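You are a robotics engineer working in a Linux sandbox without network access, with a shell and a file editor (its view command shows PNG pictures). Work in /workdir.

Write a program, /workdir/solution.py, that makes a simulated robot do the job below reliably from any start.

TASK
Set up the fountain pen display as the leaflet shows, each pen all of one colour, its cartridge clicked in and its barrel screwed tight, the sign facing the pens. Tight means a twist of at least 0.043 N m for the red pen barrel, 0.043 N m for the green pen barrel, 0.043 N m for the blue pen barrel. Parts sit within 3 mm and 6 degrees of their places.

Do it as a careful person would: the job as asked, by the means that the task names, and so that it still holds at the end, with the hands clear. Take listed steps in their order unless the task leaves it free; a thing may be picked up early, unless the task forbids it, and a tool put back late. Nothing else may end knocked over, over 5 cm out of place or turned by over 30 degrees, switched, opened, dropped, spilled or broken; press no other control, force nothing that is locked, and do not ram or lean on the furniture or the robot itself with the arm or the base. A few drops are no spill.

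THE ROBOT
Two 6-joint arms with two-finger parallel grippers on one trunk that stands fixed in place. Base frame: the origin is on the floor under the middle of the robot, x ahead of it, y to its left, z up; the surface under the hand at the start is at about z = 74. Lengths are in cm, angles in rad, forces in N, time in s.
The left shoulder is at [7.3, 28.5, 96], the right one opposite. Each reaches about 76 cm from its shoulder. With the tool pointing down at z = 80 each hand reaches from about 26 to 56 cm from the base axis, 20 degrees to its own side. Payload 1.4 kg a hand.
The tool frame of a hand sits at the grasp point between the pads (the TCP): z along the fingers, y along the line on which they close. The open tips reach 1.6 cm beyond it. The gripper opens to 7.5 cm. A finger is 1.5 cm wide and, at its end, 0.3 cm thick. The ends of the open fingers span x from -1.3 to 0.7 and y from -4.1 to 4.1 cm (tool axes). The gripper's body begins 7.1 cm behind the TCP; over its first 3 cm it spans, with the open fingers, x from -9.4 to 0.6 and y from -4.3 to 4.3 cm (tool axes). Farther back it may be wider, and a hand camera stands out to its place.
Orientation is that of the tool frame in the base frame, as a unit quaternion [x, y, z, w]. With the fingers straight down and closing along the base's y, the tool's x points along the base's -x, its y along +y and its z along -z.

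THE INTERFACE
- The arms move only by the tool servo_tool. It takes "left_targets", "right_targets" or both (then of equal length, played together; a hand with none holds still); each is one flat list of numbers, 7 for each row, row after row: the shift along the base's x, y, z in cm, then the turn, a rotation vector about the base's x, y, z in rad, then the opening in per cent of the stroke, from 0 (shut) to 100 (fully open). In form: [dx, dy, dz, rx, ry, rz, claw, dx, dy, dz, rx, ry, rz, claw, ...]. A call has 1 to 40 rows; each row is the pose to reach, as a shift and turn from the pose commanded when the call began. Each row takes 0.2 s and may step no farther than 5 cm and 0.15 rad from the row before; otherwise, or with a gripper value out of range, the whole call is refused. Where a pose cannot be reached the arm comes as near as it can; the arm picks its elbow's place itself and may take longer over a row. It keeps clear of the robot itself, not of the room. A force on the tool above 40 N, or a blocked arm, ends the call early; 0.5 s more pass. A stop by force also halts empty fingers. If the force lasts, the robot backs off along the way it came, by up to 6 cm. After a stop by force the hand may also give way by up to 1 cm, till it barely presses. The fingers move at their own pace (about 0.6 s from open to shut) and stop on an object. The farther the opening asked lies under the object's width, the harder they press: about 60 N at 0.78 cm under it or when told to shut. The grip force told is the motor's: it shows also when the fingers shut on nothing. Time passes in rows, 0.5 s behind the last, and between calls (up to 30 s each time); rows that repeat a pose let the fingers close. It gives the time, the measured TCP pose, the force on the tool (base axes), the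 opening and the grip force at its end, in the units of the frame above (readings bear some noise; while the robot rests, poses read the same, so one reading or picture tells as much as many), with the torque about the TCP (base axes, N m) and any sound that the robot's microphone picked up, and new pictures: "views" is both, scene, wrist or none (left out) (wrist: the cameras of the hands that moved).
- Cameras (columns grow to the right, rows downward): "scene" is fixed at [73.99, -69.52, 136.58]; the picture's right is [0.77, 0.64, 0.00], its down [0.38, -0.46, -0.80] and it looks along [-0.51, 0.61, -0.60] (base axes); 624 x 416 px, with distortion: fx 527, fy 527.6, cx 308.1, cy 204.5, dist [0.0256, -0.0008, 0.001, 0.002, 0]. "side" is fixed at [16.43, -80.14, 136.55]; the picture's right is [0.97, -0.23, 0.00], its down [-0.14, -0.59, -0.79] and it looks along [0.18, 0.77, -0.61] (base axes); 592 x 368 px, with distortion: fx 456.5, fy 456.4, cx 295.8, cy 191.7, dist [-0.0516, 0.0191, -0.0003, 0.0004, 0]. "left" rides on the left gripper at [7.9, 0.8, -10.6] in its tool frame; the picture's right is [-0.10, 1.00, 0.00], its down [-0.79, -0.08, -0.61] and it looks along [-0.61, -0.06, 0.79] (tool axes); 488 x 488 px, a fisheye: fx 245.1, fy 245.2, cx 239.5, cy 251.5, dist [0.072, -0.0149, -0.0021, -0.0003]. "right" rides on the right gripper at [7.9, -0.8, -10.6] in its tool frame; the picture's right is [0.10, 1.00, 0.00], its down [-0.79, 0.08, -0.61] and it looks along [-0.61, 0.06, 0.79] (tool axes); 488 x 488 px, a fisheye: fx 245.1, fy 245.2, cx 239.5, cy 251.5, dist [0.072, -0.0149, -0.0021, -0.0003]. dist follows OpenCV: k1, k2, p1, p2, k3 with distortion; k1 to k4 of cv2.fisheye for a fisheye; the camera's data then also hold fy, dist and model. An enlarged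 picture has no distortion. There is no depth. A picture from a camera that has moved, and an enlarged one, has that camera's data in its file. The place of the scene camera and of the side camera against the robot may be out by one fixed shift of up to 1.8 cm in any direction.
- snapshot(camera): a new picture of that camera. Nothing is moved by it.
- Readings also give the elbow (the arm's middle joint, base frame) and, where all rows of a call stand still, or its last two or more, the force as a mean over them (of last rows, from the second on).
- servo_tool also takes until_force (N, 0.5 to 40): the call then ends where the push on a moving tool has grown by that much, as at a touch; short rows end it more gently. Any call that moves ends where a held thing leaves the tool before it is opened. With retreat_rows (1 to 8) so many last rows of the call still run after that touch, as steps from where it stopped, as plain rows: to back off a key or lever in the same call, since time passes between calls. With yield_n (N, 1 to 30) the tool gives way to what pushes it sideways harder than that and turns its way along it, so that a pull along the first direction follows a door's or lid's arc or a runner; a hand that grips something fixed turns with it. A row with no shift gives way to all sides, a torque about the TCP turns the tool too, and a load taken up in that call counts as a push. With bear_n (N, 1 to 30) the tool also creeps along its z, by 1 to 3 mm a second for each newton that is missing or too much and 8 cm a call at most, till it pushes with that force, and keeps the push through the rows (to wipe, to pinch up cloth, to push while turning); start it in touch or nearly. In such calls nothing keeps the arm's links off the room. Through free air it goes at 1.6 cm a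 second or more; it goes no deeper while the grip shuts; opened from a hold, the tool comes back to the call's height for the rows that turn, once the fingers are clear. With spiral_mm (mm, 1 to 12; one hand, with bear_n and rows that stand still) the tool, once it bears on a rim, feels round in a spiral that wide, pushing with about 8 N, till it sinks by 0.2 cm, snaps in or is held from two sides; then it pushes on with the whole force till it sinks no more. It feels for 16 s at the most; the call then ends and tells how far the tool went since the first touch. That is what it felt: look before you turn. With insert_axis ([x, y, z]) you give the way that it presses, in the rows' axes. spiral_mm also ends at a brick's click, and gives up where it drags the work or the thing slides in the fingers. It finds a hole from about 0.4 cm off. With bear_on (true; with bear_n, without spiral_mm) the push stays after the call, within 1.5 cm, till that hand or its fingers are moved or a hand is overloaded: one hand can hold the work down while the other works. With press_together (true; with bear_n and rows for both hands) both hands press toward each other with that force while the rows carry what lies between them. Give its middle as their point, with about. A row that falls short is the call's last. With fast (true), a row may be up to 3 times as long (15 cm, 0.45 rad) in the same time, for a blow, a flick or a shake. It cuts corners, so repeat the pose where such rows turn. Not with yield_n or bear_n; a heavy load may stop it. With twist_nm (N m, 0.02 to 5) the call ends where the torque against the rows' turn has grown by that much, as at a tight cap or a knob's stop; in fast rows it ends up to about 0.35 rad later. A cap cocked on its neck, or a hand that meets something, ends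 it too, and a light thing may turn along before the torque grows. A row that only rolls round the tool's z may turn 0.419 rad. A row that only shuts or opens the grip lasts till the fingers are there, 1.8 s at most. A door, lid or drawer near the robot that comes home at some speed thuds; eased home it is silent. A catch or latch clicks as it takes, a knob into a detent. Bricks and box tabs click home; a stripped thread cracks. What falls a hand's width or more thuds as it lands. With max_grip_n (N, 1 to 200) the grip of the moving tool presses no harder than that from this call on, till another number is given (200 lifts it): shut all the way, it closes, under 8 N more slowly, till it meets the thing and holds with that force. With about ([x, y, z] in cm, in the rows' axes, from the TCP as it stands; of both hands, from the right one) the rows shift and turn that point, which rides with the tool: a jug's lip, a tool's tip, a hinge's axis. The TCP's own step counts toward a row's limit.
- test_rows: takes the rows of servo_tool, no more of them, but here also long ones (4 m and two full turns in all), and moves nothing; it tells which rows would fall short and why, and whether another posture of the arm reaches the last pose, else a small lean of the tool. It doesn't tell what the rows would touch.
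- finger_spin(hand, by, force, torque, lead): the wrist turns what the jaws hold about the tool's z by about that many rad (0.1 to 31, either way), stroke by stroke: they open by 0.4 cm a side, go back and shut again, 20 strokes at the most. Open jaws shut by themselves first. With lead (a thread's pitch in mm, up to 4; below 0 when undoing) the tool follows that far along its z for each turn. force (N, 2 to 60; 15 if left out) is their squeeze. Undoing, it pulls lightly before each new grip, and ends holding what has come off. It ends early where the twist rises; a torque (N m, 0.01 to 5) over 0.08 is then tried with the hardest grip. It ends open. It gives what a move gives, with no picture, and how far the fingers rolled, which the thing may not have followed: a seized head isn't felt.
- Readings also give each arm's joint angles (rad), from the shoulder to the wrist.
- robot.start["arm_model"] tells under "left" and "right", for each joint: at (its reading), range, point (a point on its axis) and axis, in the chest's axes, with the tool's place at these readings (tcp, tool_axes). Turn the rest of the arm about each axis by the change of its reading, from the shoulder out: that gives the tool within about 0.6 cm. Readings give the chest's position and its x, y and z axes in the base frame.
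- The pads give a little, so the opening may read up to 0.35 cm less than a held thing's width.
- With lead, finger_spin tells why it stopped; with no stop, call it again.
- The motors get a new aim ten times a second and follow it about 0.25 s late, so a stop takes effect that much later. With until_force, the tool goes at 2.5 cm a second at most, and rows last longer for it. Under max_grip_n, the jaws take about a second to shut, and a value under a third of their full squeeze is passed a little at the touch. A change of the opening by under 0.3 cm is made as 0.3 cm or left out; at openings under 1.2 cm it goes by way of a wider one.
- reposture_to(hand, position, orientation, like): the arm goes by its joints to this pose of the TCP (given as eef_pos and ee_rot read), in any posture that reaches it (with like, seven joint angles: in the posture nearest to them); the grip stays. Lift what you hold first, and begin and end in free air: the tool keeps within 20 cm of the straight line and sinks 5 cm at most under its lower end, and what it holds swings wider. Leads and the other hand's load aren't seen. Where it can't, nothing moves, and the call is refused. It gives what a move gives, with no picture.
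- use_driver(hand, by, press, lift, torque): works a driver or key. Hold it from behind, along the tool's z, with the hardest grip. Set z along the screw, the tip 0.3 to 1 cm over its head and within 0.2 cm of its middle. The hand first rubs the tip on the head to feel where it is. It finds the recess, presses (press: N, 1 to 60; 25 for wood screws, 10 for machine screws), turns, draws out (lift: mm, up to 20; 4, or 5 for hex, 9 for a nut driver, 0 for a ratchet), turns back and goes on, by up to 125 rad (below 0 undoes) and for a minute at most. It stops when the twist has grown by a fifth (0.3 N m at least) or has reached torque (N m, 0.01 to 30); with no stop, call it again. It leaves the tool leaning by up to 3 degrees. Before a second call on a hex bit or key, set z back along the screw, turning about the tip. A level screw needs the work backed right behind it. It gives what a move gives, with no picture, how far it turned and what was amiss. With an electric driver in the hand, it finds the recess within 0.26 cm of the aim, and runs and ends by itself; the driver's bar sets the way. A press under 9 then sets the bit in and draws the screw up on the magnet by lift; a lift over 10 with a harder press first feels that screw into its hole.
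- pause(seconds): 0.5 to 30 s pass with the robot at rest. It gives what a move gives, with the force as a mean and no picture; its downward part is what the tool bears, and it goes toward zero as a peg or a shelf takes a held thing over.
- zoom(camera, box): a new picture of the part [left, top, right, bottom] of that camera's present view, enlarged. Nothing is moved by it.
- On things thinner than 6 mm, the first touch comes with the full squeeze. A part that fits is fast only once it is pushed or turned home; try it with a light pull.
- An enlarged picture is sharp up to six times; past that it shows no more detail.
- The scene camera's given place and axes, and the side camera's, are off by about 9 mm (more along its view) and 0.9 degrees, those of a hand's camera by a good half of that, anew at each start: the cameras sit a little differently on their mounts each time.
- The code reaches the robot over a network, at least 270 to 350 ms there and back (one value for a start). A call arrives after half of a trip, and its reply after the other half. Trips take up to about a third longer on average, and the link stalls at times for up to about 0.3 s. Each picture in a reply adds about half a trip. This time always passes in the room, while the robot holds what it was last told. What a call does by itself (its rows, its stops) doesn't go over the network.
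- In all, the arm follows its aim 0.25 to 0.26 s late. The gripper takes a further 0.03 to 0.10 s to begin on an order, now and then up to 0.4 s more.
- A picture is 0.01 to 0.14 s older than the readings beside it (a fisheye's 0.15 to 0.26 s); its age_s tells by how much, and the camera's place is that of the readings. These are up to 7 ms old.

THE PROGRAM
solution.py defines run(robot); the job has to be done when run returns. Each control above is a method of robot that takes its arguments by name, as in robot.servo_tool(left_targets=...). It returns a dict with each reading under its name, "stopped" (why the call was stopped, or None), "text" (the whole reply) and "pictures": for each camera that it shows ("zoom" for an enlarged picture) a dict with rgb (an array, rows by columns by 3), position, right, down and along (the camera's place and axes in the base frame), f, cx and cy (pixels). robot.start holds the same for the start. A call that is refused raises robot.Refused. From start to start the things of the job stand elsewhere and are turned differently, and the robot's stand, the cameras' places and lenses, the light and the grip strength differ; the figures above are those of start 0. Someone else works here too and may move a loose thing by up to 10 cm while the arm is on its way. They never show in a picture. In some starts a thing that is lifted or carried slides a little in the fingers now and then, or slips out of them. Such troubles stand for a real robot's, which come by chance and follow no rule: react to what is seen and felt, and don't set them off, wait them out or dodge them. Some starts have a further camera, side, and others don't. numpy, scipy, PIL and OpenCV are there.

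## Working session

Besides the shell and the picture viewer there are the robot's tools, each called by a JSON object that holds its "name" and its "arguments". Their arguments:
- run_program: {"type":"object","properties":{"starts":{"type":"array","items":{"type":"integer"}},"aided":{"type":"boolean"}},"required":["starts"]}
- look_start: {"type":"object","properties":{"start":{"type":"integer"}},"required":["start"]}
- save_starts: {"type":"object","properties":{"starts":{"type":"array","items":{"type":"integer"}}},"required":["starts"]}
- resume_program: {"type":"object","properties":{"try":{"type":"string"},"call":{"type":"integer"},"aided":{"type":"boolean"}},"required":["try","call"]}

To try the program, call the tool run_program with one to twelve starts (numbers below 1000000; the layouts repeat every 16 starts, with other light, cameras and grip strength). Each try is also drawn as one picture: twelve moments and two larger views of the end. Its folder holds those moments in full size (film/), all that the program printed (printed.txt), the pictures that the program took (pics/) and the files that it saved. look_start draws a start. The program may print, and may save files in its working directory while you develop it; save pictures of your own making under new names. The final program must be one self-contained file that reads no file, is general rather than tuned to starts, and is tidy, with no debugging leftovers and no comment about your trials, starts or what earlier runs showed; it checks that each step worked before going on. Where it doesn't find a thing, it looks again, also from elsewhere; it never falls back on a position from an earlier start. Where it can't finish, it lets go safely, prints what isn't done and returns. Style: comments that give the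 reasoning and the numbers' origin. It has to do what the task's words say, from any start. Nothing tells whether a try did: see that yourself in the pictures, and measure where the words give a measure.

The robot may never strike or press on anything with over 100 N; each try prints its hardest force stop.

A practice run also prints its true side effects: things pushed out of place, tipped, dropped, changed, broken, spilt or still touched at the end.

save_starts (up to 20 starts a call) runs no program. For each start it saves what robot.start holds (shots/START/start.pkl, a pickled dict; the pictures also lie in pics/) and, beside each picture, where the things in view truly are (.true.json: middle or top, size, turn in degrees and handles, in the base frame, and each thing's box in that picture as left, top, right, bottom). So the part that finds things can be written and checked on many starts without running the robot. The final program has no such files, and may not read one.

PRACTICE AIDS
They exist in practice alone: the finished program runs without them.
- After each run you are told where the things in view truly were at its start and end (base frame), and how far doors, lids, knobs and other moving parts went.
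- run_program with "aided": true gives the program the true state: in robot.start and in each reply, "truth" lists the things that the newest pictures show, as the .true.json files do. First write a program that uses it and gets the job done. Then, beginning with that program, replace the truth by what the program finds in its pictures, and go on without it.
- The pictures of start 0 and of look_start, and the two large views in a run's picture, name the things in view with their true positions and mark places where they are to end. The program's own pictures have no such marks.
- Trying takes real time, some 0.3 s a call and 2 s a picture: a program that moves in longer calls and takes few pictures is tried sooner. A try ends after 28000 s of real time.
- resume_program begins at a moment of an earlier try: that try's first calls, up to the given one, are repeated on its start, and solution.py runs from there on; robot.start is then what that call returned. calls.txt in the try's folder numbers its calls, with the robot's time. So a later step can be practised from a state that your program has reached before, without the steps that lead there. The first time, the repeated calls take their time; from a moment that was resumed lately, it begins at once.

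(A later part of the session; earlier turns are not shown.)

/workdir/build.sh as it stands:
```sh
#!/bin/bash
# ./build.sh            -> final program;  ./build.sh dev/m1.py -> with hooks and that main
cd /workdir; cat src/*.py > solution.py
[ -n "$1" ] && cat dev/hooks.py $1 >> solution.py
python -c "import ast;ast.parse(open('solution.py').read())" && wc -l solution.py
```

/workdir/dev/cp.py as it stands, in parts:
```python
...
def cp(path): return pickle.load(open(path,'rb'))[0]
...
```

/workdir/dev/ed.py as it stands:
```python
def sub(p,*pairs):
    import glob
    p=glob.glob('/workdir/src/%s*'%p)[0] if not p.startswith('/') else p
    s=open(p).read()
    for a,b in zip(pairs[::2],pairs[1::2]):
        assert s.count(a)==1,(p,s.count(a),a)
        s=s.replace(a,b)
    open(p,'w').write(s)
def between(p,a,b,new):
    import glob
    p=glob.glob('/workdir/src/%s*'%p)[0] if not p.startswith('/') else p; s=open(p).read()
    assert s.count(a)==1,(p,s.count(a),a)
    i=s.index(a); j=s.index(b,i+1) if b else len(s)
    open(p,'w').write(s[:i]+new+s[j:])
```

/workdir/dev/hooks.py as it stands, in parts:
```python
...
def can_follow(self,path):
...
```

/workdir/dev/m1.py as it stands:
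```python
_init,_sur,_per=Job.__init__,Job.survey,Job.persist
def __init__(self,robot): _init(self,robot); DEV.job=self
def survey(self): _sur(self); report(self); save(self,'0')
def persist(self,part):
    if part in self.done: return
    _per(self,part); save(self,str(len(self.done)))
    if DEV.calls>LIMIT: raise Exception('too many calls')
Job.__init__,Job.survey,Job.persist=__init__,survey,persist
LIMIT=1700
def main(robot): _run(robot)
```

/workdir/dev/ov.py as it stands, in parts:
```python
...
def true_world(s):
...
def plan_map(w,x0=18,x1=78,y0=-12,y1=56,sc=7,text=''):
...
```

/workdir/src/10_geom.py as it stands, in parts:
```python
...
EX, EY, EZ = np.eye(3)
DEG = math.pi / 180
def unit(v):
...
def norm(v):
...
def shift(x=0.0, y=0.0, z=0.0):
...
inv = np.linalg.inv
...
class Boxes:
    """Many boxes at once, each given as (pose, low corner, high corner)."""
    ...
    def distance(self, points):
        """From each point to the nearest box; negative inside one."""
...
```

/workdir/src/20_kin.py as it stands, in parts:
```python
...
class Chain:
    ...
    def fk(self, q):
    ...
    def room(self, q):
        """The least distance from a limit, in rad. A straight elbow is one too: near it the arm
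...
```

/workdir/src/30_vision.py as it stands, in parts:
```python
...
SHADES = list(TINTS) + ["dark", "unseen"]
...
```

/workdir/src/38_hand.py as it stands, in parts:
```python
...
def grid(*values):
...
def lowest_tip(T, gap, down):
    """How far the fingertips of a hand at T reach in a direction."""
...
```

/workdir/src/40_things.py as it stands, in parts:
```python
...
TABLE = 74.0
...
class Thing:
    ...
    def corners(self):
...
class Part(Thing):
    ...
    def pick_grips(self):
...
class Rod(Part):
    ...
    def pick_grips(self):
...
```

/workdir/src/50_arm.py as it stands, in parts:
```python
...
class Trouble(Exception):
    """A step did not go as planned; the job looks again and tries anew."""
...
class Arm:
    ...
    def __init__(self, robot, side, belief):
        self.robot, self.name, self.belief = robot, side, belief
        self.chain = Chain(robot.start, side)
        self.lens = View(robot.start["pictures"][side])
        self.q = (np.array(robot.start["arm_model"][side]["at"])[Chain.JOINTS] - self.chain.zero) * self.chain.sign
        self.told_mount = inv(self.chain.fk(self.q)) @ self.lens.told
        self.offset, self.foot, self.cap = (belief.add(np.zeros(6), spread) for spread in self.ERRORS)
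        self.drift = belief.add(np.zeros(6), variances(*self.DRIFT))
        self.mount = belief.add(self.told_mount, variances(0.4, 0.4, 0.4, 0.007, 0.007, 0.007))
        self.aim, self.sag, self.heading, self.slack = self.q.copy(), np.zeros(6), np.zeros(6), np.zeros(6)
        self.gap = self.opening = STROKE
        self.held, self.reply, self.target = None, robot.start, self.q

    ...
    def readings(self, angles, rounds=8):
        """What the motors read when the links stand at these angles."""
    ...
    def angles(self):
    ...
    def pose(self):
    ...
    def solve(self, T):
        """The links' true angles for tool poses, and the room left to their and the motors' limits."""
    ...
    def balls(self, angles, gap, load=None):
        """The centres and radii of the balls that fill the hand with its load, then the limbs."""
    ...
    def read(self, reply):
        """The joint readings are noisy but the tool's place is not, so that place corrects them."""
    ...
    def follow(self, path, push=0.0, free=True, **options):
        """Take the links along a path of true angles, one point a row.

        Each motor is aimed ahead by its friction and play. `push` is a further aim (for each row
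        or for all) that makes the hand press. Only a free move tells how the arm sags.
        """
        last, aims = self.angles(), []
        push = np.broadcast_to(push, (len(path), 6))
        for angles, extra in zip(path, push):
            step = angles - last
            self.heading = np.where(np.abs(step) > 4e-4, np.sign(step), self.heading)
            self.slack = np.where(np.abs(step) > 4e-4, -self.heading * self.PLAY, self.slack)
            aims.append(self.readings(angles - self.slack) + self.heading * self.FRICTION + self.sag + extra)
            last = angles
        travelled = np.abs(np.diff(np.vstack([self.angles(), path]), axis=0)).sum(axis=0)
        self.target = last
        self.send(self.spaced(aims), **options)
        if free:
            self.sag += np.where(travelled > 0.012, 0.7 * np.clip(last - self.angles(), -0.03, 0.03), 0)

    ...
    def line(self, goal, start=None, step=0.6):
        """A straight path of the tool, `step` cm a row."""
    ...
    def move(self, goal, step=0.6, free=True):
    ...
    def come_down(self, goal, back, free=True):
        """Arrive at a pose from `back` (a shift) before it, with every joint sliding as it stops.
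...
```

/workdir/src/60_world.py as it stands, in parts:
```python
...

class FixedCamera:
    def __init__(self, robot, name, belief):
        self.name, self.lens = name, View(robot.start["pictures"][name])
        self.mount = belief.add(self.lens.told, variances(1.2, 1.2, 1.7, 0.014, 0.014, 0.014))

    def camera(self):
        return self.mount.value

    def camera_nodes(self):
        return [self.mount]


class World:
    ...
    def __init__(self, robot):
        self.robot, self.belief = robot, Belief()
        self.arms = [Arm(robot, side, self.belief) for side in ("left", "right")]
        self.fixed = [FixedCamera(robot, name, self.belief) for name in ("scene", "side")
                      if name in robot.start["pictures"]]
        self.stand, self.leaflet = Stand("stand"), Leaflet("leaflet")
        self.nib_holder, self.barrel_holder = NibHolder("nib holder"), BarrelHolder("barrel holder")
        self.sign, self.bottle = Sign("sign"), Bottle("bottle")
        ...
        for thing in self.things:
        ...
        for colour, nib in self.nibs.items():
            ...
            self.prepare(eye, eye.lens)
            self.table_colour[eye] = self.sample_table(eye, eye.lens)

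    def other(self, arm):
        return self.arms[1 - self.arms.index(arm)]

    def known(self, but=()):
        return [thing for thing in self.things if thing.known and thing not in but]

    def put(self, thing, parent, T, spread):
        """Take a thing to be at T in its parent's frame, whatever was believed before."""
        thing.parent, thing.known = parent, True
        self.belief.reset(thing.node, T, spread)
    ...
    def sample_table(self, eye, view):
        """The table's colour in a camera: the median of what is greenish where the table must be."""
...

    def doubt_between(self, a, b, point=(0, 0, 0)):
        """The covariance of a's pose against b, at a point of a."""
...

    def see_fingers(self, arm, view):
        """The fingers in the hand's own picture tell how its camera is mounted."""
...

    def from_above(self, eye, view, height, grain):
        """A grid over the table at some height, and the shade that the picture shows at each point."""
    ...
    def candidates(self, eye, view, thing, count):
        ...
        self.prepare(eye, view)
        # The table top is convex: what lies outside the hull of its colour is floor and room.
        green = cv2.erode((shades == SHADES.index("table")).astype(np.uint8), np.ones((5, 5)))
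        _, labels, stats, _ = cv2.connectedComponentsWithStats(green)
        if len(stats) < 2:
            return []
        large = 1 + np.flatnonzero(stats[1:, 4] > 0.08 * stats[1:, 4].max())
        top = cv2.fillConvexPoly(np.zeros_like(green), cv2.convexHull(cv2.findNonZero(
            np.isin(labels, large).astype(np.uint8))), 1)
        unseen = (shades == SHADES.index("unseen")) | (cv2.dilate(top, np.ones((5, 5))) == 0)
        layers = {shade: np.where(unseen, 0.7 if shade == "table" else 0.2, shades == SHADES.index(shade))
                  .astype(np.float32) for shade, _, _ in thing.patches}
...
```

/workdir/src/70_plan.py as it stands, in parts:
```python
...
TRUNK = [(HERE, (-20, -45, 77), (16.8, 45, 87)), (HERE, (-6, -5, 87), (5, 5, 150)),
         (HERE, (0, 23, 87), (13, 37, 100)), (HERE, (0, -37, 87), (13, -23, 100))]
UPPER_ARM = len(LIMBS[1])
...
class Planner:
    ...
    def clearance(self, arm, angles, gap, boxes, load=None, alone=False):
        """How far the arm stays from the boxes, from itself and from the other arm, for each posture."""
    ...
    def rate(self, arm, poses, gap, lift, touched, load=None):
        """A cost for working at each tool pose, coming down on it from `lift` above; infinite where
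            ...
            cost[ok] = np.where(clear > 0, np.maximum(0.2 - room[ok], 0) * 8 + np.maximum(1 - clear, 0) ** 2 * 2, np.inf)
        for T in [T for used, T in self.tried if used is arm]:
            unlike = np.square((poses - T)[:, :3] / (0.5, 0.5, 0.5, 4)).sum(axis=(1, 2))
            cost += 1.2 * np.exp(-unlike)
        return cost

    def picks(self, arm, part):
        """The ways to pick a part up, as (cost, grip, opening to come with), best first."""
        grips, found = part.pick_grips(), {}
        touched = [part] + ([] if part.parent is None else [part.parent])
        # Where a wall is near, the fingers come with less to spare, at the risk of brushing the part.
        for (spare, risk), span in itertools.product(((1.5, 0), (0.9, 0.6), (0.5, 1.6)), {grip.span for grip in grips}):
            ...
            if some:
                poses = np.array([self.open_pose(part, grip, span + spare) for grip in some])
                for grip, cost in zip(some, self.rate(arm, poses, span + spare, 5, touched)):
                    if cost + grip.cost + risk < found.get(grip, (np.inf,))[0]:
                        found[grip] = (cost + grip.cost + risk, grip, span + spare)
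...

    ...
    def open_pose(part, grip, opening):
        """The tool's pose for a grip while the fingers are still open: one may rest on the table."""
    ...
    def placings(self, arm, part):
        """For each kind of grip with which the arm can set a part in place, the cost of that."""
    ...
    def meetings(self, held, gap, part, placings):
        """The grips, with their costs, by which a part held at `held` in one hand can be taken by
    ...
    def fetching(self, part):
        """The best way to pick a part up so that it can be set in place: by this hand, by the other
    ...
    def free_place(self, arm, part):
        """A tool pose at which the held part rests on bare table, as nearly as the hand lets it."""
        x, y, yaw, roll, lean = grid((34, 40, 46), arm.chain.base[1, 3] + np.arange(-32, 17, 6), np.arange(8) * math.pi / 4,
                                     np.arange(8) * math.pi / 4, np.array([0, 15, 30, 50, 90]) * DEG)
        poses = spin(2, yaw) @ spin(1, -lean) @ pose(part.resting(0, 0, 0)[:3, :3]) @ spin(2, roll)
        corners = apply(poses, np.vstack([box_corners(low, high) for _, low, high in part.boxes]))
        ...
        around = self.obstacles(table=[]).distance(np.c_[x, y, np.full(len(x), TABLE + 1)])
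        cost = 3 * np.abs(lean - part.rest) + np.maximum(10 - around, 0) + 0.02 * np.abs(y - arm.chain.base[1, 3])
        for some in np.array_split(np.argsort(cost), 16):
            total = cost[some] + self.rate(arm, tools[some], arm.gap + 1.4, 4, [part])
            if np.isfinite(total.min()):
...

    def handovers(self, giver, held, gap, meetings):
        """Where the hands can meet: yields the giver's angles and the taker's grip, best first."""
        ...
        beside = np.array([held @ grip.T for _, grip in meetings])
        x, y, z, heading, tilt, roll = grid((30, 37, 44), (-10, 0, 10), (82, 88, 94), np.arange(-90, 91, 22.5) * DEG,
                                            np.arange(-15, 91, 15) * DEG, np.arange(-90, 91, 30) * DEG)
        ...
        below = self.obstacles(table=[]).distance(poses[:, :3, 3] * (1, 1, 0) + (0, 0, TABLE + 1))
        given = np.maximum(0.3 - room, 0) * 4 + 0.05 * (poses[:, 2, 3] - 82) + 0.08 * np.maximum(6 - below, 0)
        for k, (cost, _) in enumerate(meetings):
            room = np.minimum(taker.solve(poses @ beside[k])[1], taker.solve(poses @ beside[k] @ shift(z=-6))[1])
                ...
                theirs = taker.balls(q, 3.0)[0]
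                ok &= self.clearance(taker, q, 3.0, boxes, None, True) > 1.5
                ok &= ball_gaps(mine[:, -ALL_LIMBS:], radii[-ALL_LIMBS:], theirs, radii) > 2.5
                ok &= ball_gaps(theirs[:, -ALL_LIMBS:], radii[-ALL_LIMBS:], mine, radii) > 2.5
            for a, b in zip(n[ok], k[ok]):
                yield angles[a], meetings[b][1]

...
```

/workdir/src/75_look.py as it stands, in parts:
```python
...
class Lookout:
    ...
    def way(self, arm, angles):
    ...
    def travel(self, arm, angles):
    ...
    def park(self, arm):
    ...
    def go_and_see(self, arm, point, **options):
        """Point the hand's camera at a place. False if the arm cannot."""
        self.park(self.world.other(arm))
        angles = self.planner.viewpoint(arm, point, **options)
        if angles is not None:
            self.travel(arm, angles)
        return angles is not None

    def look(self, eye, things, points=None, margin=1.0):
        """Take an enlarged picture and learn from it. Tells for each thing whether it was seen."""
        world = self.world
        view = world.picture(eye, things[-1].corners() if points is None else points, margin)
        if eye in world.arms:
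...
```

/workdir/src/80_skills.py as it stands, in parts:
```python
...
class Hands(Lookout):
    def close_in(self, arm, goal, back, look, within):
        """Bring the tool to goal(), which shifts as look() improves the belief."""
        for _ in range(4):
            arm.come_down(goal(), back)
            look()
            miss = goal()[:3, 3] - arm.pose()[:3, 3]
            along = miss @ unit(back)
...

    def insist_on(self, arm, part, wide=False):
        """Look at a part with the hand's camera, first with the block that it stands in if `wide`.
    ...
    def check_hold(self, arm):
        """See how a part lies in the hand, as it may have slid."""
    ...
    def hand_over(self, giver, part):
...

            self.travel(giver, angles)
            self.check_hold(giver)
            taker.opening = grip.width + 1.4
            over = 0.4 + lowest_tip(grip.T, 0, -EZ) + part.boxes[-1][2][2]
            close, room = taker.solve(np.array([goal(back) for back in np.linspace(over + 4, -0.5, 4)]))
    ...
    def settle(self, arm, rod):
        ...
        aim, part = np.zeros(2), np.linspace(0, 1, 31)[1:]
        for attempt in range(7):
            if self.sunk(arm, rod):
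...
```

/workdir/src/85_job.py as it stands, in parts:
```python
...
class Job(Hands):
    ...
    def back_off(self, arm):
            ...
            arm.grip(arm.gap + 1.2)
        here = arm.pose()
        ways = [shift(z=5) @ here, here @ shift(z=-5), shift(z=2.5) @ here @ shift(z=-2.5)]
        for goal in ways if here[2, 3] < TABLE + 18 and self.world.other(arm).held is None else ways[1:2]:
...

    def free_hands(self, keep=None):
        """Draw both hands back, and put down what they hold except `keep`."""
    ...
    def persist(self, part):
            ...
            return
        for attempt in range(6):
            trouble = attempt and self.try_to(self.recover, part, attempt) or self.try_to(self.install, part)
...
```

```bash
cd /workdir && cat > /tmp/e1.py <<'E'
exec(open('/workdir/dev/ed.py').read())
sub('60','''            self.table_colour[eye] = self.sample_table(eye, eye.lens)

''','''            self.table_colour[eye] = self.sample_table(eye, eye.lens)
        top = np.max([table_hull(self.from_above(eye, eye.lens, 0, 0.5)[2]) for eye in self.fixed], axis=0)
        self.edge_map = 0.5 * cv2.distanceTransform(np.pad(top[1:-1, 1:-1], 1), cv2.DIST_L2, 3)

    def inland(self, x, y):
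        """How far places lie inside the table's edge."""
        rows, columns = self.edge_map.shape
        return self.edge_map[np.clip(2 * (y - self.AREA[2]), 0, rows - 1).astype(int),
                             np.clip(2 * (x - self.AREA[0]), 0, columns - 1).astype(int)]

''','''        # The table top is convex: what lies outside the hull of its colour is floor and room.
        green = cv2.erode((shades == SHADES.index("table")).astype(np.uint8), np.ones((5, 5)))
        _, labels, stats, _ = cv2.connectedComponentsWithStats(green)
        if len(stats) < 2:
            return []
        large = 1 + np.flatnonzero(stats[1:, 4] > 0.08 * stats[1:, 4].max())
        top = cv2.fillConvexPoly(np.zeros_like(green), cv2.convexHull(cv2.findNonZero(
            np.isin(labels, large).astype(np.uint8))), 1)
        unseen = (shades == SHADES.index("unseen")) | (cv2.dilate(top, np.ones((5, 5))) == 0)
''','''        unseen = (shades == SHADES.index("unseen")) | (cv2.dilate(table_hull(shades), np.ones((5, 5))) == 0)
''','''class FixedCamera:
''','''def table_hull(shades):
    """Where the table is in a view from above. It is convex: outside the hull of its colour is floor."""
    green = cv2.erode((shades == SHADES.index("table")).astype(np.uint8), np.ones((5, 5)))
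    _, labels, stats, _ = cv2.connectedComponentsWithStats(green)
    if len(stats) < 2:
        return green
    large = 1 + np.flatnonzero(stats[1:, 4] > 0.08 * stats[1:, 4].max())
    hull = cv2.convexHull(cv2.findNonZero(np.isin(labels, large).astype(np.uint8)))
    return cv2.fillConvexPoly(np.zeros_like(green), hull, 1)


class FixedCamera:
''')
E
python /tmp/e1.py && ./build.sh && cat dev/ov.py | head -60; cat dev/cp.py; ls shots
```

```text
2687 solution.py
exec(open('/workdir/dev/lib.py').read())
NAME={'stand':'wooden pen stand','nib holder':'nib holder','barrel holder':'barrel holder','bottle':'square ink bottle','leaflet':'fountain pen leaflet','sign':'header sign'}
def tpose(th,tr):
    n=NAME.get(th.name,th.name.replace('cartridge','ink cartridge').replace(' barrel',' pen barrel'))
    t=tr[n]; x,y,z=t['centre']; yaw=t['yaw']*DEG
    if isinstance(th,Nib): return upright(x,y,z,yaw-math.pi/2)@spin(1,math.pi/2)@shift(z=-2.9)
    if isinstance(th,(Rod,Sign,Bottle)): return upright(x,y,t['foot_top_z'][0],yaw)
    return th.resting(x,y,yaw)
def fitfree(v,th,T0,uv=None,sp=(0.5,0.08)):
    T=inv(v.told)@T0
    if uv is not None:   # uv: pixel of the thing's middle
        c=apply(T,np.mean([np.add(b[1],b[2])/2 for b in th.boxes],axis=0)); d=norm(c); r=unit(np.r_[(np.array(uv)-v.centre)/v.f,1])
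        T=pose(swing(unit(c),r))@T
    best=None
    rolls=np.arange(0,60,15)*DEG if isinstance(th,Nib) else [0]
    for r in rolls:
      for k in range(5):
        g=shift(*(np.random.default_rng(k).normal(size=3)*0.3*(k>0)))@T@spin(2,r)
        f=fit_outline(v,th.outline,g,variances(*[sp[0]*2]*3,*[sp[1]]*3),None,0.6)
        if best is None or f.score>best.score: best=f
    return best
def true_world(s):
    w=World(Fake(s)); tr=truth(s); Z=1e-6*np.eye(6)
    for th in w.things:
        if th is w.leaflet: continue
        par={Cartridge:w.barrel_holder,Barrel:w.barrel_holder,Sign:w.nib_holder}.get(type(th))
        T=tpose(th,tr) if th is not w.sign else w.nib_holder.pose()@NibHolder.SIGN
        w.put(th,par,T if par is None else inv(par.pose())@T,Z)
    e=w.fixed[0]
    w.observe(e,e.lens,w.stand)
    if not w.locate(e,e.lens,w.leaflet): print('no leaflet')
    return w
def plan_map(w,x0=18,x1=78,y0=-12,y1=56,sc=7,text=''):
    im=np.full((int((x1-x0)*sc),int((y1-y0)*sc),3),40,np.uint8)
    px=lambda P:np.c_[(y1-P[:,1])*sc,(x1-P[:,0])*sc]
    for y in(30,-30):
        for r in(50,60): cv2.circle(im,tuple(int(v) for v in px(np.array([[6,y]]))[0]),r*sc,(70,70,70),1)
    for th in w.known():
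        col={'red':(255,60,60),'green':(60,255,60),'blue':(90,140,255)}.get(getattr(th,'colour',''),(200,200,200))
        for T,lo,hi in th.placed_boxes():
            cv2.polylines(im,[cv2.convexHull((16*px(apply(T,box_corners(lo,hi)))).astype(np.int32))],True,col,1,cv2.LINE_AA,4)
    cv2.putText(im,text,(3,14),0,0.5,(255,255,0),1)
    return im
# load a checkpoint offline: exec this, then job=cp(path)
import types,sys,pickle,glob,os,time,json
_s=types.ModuleType('sol'); sys.modules['sol']=_s; _s.__dict__['__name__']='sol'
for f in sorted(glob.glob('/workdir/src/[0-8]*.py')): exec(compile(open(f).read(),f,'exec'),_s.__dict__)
exec(open('/workdir/dev/draw.py').read(),_s.__dict__)
globals().update({k:v for k,v in _s.__dict__.items() if not k.startswith('__')})
np.set_printoptions(precision=2,suppress=True,linewidth=170)
def cp(path): return pickle.load(open(path,'rb'))[0]
def loadpic(f):
    p={k:(np.array(v) if isinstance(v,list) else v) for k,v in json.load(open(f[:-4]+'.json')).items()}
    p['rgb']=cv2.imread(f)[...,::-1].copy(); return p
def fits(run):
    out=[]
    with open(run+'/fits.pkl','rb') as f:
        while True:
            try: out.append(pickle.load(f))
            except EOFError: return out
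def pics(run):
    """tag -> file, by order"""
    tags=sorted(os.path.basename(f)[:-4] for f in glob.glob(run+'/ov/*.jpg')); fs=sorted(glob.glob(run+'/pics/*.png'),key=lambda f:int(os.path.basename(f).split('_')[0]))
    return dict(zip(tags,fs[len(fs)-len(tags):]))
0
1
10
11
12
13
14
15
2
3
4
5
6
7
8
9
```

```bash
cd /workdir && cat dev/lib.py | head -30; cat > dev/edge.py <<'E'
exec(open('/workdir/dev/ov.py').read())
ims=[]
for s in range(16):
    w=true_world(s); im=plan_map(w,14,84,-62,62,3,str(s))
    H,W=im.shape[:2]; v,u=np.mgrid[:H,:W]; d=w.inland(84-v/3,62-u/3)
    im[d>0,1]=np.maximum(im[d>0,1],70); im[d>9,1]=np.maximum(im[d>9,1],110)
    ims.append(im)
cv2.imwrite('/workdir/dev/a.png',np.vstack([np.hstack(ims[k:k+4]) for k in range(0,16,4)])[...,::-1])
E
time python dev/edge.py
```

```text
import glob,json,pickle,sys,os,time
for f in sorted(glob.glob('/workdir/src/[0-8]*.py')): exec(compile(open(f).read(),f,'exec'))
np.set_printoptions(precision=2,suppress=True,linewidth=170)
exec(open('/workdir/dev/draw.py').read())
def loadpic(f):
    p={k:(np.array(v) if isinstance(v,list) else v) for k,v in json.load(open(f[:-4]+'.json')).items()}
    p['rgb']=cv2.imread(f)[...,::-1].copy(); return p
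def truth(s):
    T={}
    for f in glob.glob(f'/workdir/shots/{s%16}/pics/*.true.json'):
        for t in json.load(open(f))['things']: T[t['name']]=t
    return T
class Fake:
    def __init__(s,n): s.start=pickle.load(open(f'/workdir/shots/{n}/start.pkl','rb'))
real	0m7.153s
user	0m10.209s
sys	0m0.215s
```

View /workdir/dev/a.png

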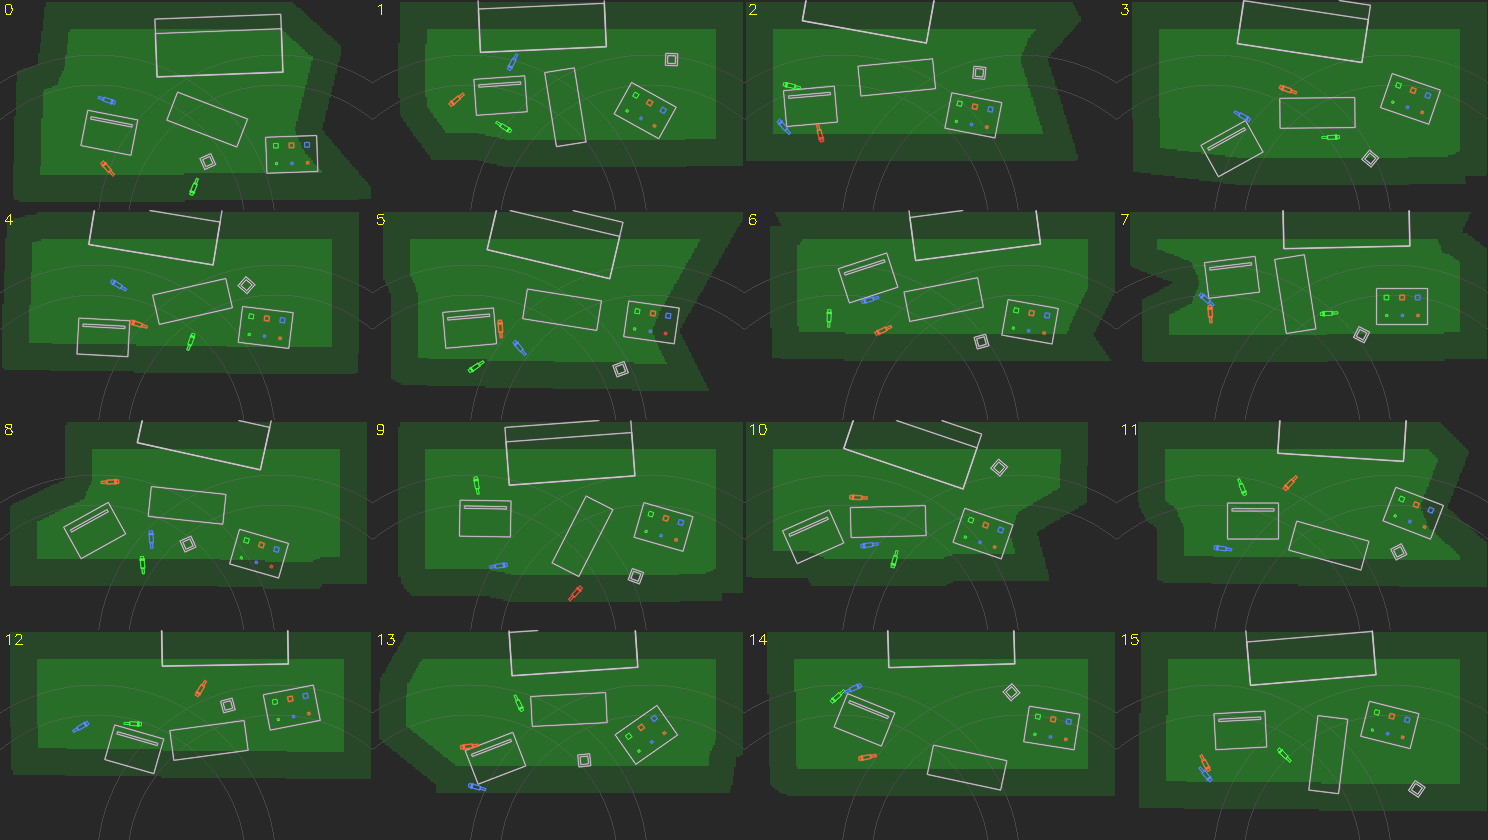

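```bash
cd /workdir && cat > /tmp/e2.py <<'E'
exec(open('/workdir/dev/ed.py').read())
sub('70','''        x, y, yaw, roll, lean = grid((34, 40, 46), arm.chain.base[1, 3] + np.arange(-32, 17, 6), np.arange(8) * math.pi / 4,
                                     np.arange(8) * math.pi / 4, np.array([0, 15, 30, 50, 90]) * DEG)
''','''        x, y, yaw, roll, lean = grid(np.arange(32, 57, 6), arm.chain.base[1, 3] + np.arange(-32, 17, 6),
                                     *[np.arange(8) * math.pi / 4] * 2, np.array([0, 15, 30, 50, 90]) * DEG)
''','''        cost = 3 * np.abs(lean - part.rest) + np.maximum(10 - around, 0) + 0.02 * np.abs(y - arm.chain.base[1, 3])
        for some in np.array_split(np.argsort(cost), 16):
''','''        cost = (3 * np.abs(lean - part.rest) + np.maximum(8 - around, 0) + 2 * np.maximum(9 - self.world.inland(x, y), 0)
                + 0.02 * np.abs(y - arm.chain.base[1, 3]) + 0.08 * np.abs(x - 40))
        for some in np.array_split(np.argsort(cost), 24):
''','''grid((30, 37, 44), (-10, 0, 10)''','''grid((31, 38, 44, 50), (-10, 0, 10)''',
'''        given = np.maximum(0.3 - room, 0) * 4 + 0.05 * (poses[:, 2, 3] - 82) + 0.08 * np.maximum(6 - below, 0)
''','''        given = (np.maximum(0.3 - room, 0) * 4 + 0.05 * (poses[:, 2, 3] - 82) + 0.08 * np.maximum(6 - below, 0)
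                 + 0.15 * np.maximum(7 - self.world.inland(*poses[:, :2, 3].T), 0) + self.staleness(giver, poses))
''','''        for T in [T for used, T in self.tried if used is arm]:
            unlike = np.square((poses - T)[:, :3] / (0.5, 0.5, 0.5, 4)).sum(axis=(1, 2))
            cost += 1.2 * np.exp(-unlike)
        return cost
''','''        return cost + self.staleness(arm, poses)

    def staleness(self, arm, poses):
        """A cost for tool poses that are like one that has been tried."""
        return sum(1.2 * np.exp(-np.square((poses - T)[:, :3] / (0.5, 0.5, 0.5, 4)).sum(axis=(1, 2)))
                   for used, T in self.tried if used is arm)
''','''                ok &= self.clearance(taker, q, 3.0, boxes, None, True) > 1.5
''','''                ok &= self.clearance(taker, q, 3.0, boxes, None, True) > 1.5
                # The robot's guard goes by the joints' readings, which are some centimetres out.
                ok &= (Boxes(TRUNK).distance(taker.balls(taker.readings(q, 2), 3.0)[0][:, :-UPPER_ARM])
                       - radii[:-UPPER_ARM]).min(axis=1) > 3
''','''    def picks(self, arm, part):
        """The ways to pick a part up, as (cost, grip, opening to come with), best first."""
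        grips, found = part.pick_grips(), {}
        touched = [part] + ([] if part.parent is None else [part.parent])
''','''    def rate_picks(self, arm, part, grips, opening):
        touched = [part] + ([] if part.parent is None else [part.parent])
        return self.rate(arm, np.array([self.open_pose(part, grip, opening) for grip in grips]), opening, 5, touched)

    def picks(self, arm, part):
        """The ways to pick a part up, as (cost, grip, opening to come with), best first."""
        grips, found = part.pick_grips(), {}
''','''                poses = np.array([self.open_pose(part, grip, span + spare) for grip in some])
                for grip, cost in zip(some, self.rate(arm, poses, span + spare, 5, touched)):
''','''                for grip, cost in zip(some, self.rate_picks(arm, part, some, span + spare)):
''')
sub('80','''        self.park(self.world.other(arm))
        self.planner.tried.append((arm, goal(0)))
        arm.opening = opening
        over = part.corners()[:, 2].max() + 0.4 + lowest_tip(goal(0), opening, -EZ)
        self.travel(arm, arm.solve(goal(over + 3.5))[0])
        self.insist_on(arm, part, wide=True)
''','''        self.park(self.world.other(arm))
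        arm.opening, planned = opening, goal(0)
        over = part.corners()[:, 2].max() + 0.4 + lowest_tip(planned, opening, -EZ)
        self.travel(arm, arm.solve(goal(over + 3.5))[0])
        self.insist_on(arm, part, wide=True)
        if (part.parent is None and norm((goal(0) - planned)[:3, 3]) > 0.25
                and np.isinf(self.planner.rate_picks(arm, part, [grip], opening)[0])):
            raise Trouble(f"seen from near, the {part.name} needs another grip")
        self.planner.tried.append((arm, planned))
''','''        for _ in range(4):
            arm.come_down(goal(), back)
            look()
''','''        for attempt in range(4):
            target = goal()
            arm.come_down(target, back)
            if attempt and (arm.pose() - target)[:3, 3] @ unit(back) > 1.1:
                raise Trouble(f"something is in the way of the {arm.name} hand")
            look()
''','''            self.travel(giver, angles)
            self.check_hold(giver)
''','''            self.travel(giver, angles)
            planner.tried.append((giver, giver.pose()))
            self.check_hold(giver)
''')
sub('50','''self.sag += np.where(travelled > 0.012, 0.7 * np.clip(last - self.angles(), -0.03, 0.03), 0)''',
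'''self.sag += np.where(travelled > 0.012, 0.7 * np.clip(last - self.angles(), -0.025, 0.025), 0)''',
'''        self.target = last
''','',
'''self.held, self.reply, self.target = None, robot.start, self.q''','''self.held, self.reply = None, robot.start''')
between('85','''        here = arm.pose()
        ways =''','''    def free_hands''','''        # What it seemed to sag may have been a push from something in its way.
        here, arm.sag = arm.pose(), np.zeros(6)
        up, back = shift(z=5) @ here, here @ shift(z=-5)
        ways = [up, back] if here[2, 3] < TABLE + 18 and self.world.other(arm).held is None else [back, shift(z=3) @ back]
        for goal in ways + [shift(z=2.5) @ here @ shift(z=-2.5), up, shift(x=3) @ up]:
            if arm.solve(goal)[1] > 0 and arm.can_follow(arm.line(goal)):
                return arm.move(goal, 0.5)

''')
sub('85','for attempt in range(6):','for attempt in range(7):')
between('60','    def doubt_between','    def see_fingers','')
E
python /tmp/e2.py && grep -n "doubt_between\|\.target\b" src/*.py dev/hooks.py; ./build.sh dev/m1.py
cat > /tmp/t1.py <<'E'
exec(open('/workdir/dev/cp.py').read())
for run in ('028_start18','028_start30','028_start22'):
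    job=cp(f'/workdir/runs/{run}/cp_0.pkl'); w=job.world; p=job.planner
    for e in w.fixed: pass
    top=np.max([table_hull(w.from_above(eye,eye.lens,0,0.5)[2]) for eye in w.fixed],axis=0)
    w.edge_map=0.5*cv2.distanceTransform(np.pad(top[1:-1,1:-1],1),cv2.DIST_L2,3)
    for nib in w.nibs.values():
        t=time.time(); plan=p.fetching(nib)
        if plan is None: print(run,nib.name,None); continue
        arm,_,g,o=plan; old=nib.node.value.copy()
        nib.parent=arm; nib.node.value=inv(g.T); arm.held=nib; arm.gap=g.width
        T=p.free_place(arm,nib); P=T@nib.node.value
        ms=p.meetings(nib.node.value,arm.gap,nib,p.placings(w.other(arm),nib))
        h=next(p.handovers(arm,nib.node.value,arm.gap,ms),None)
        print(run,nib.name,arm.name,g.makeshift,'put',P[:3,3],w.inland(*P[:2,3]),'meet',None if h is None else arm.chain.fk(h[0])[:3,3],'%.1f s'%(time.time()-t))
        nib.parent=None; nib.node.value=old; arm.held=None
E
python /tmp/t1.py
```

```text
2827 solution.py
028_start18 red nib unit left False put [44.   18.44 74.78] 8.595 meet [44. 10. 82.] 1.4 s
028_start18 green nib unit left True put [41.57 24.44 74.34] 6.2075 meet None 1.1 s
028_start18 blue nib unit left True put [44.   25.45 74.34] 8.595 meet None 1.1 s
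028_start30 red nib unit left False put [41.56 27.98 74.78] 12.8925 meet [44. 10. 82.] 2.0 s
028_start30 green nib unit left False put [41.44 33.98 74.34] 12.415 meet [50. 10. 88.] 1.5 s
028_start30 blue nib unit None
028_start22 red nib unit left False put [44.   25.57 74.78] 8.595 meet [44. 10. 82.] 1.9 s
028_start22 green nib unit left False put [50.   43.57 74.78] 10.9825 meet [44. -0. 88.] 1.7 s
028_start22 blue nib unit left False put [41.57 48.44 74.34] 6.2075 meet [44. 10. 88.] 2.0 s
```

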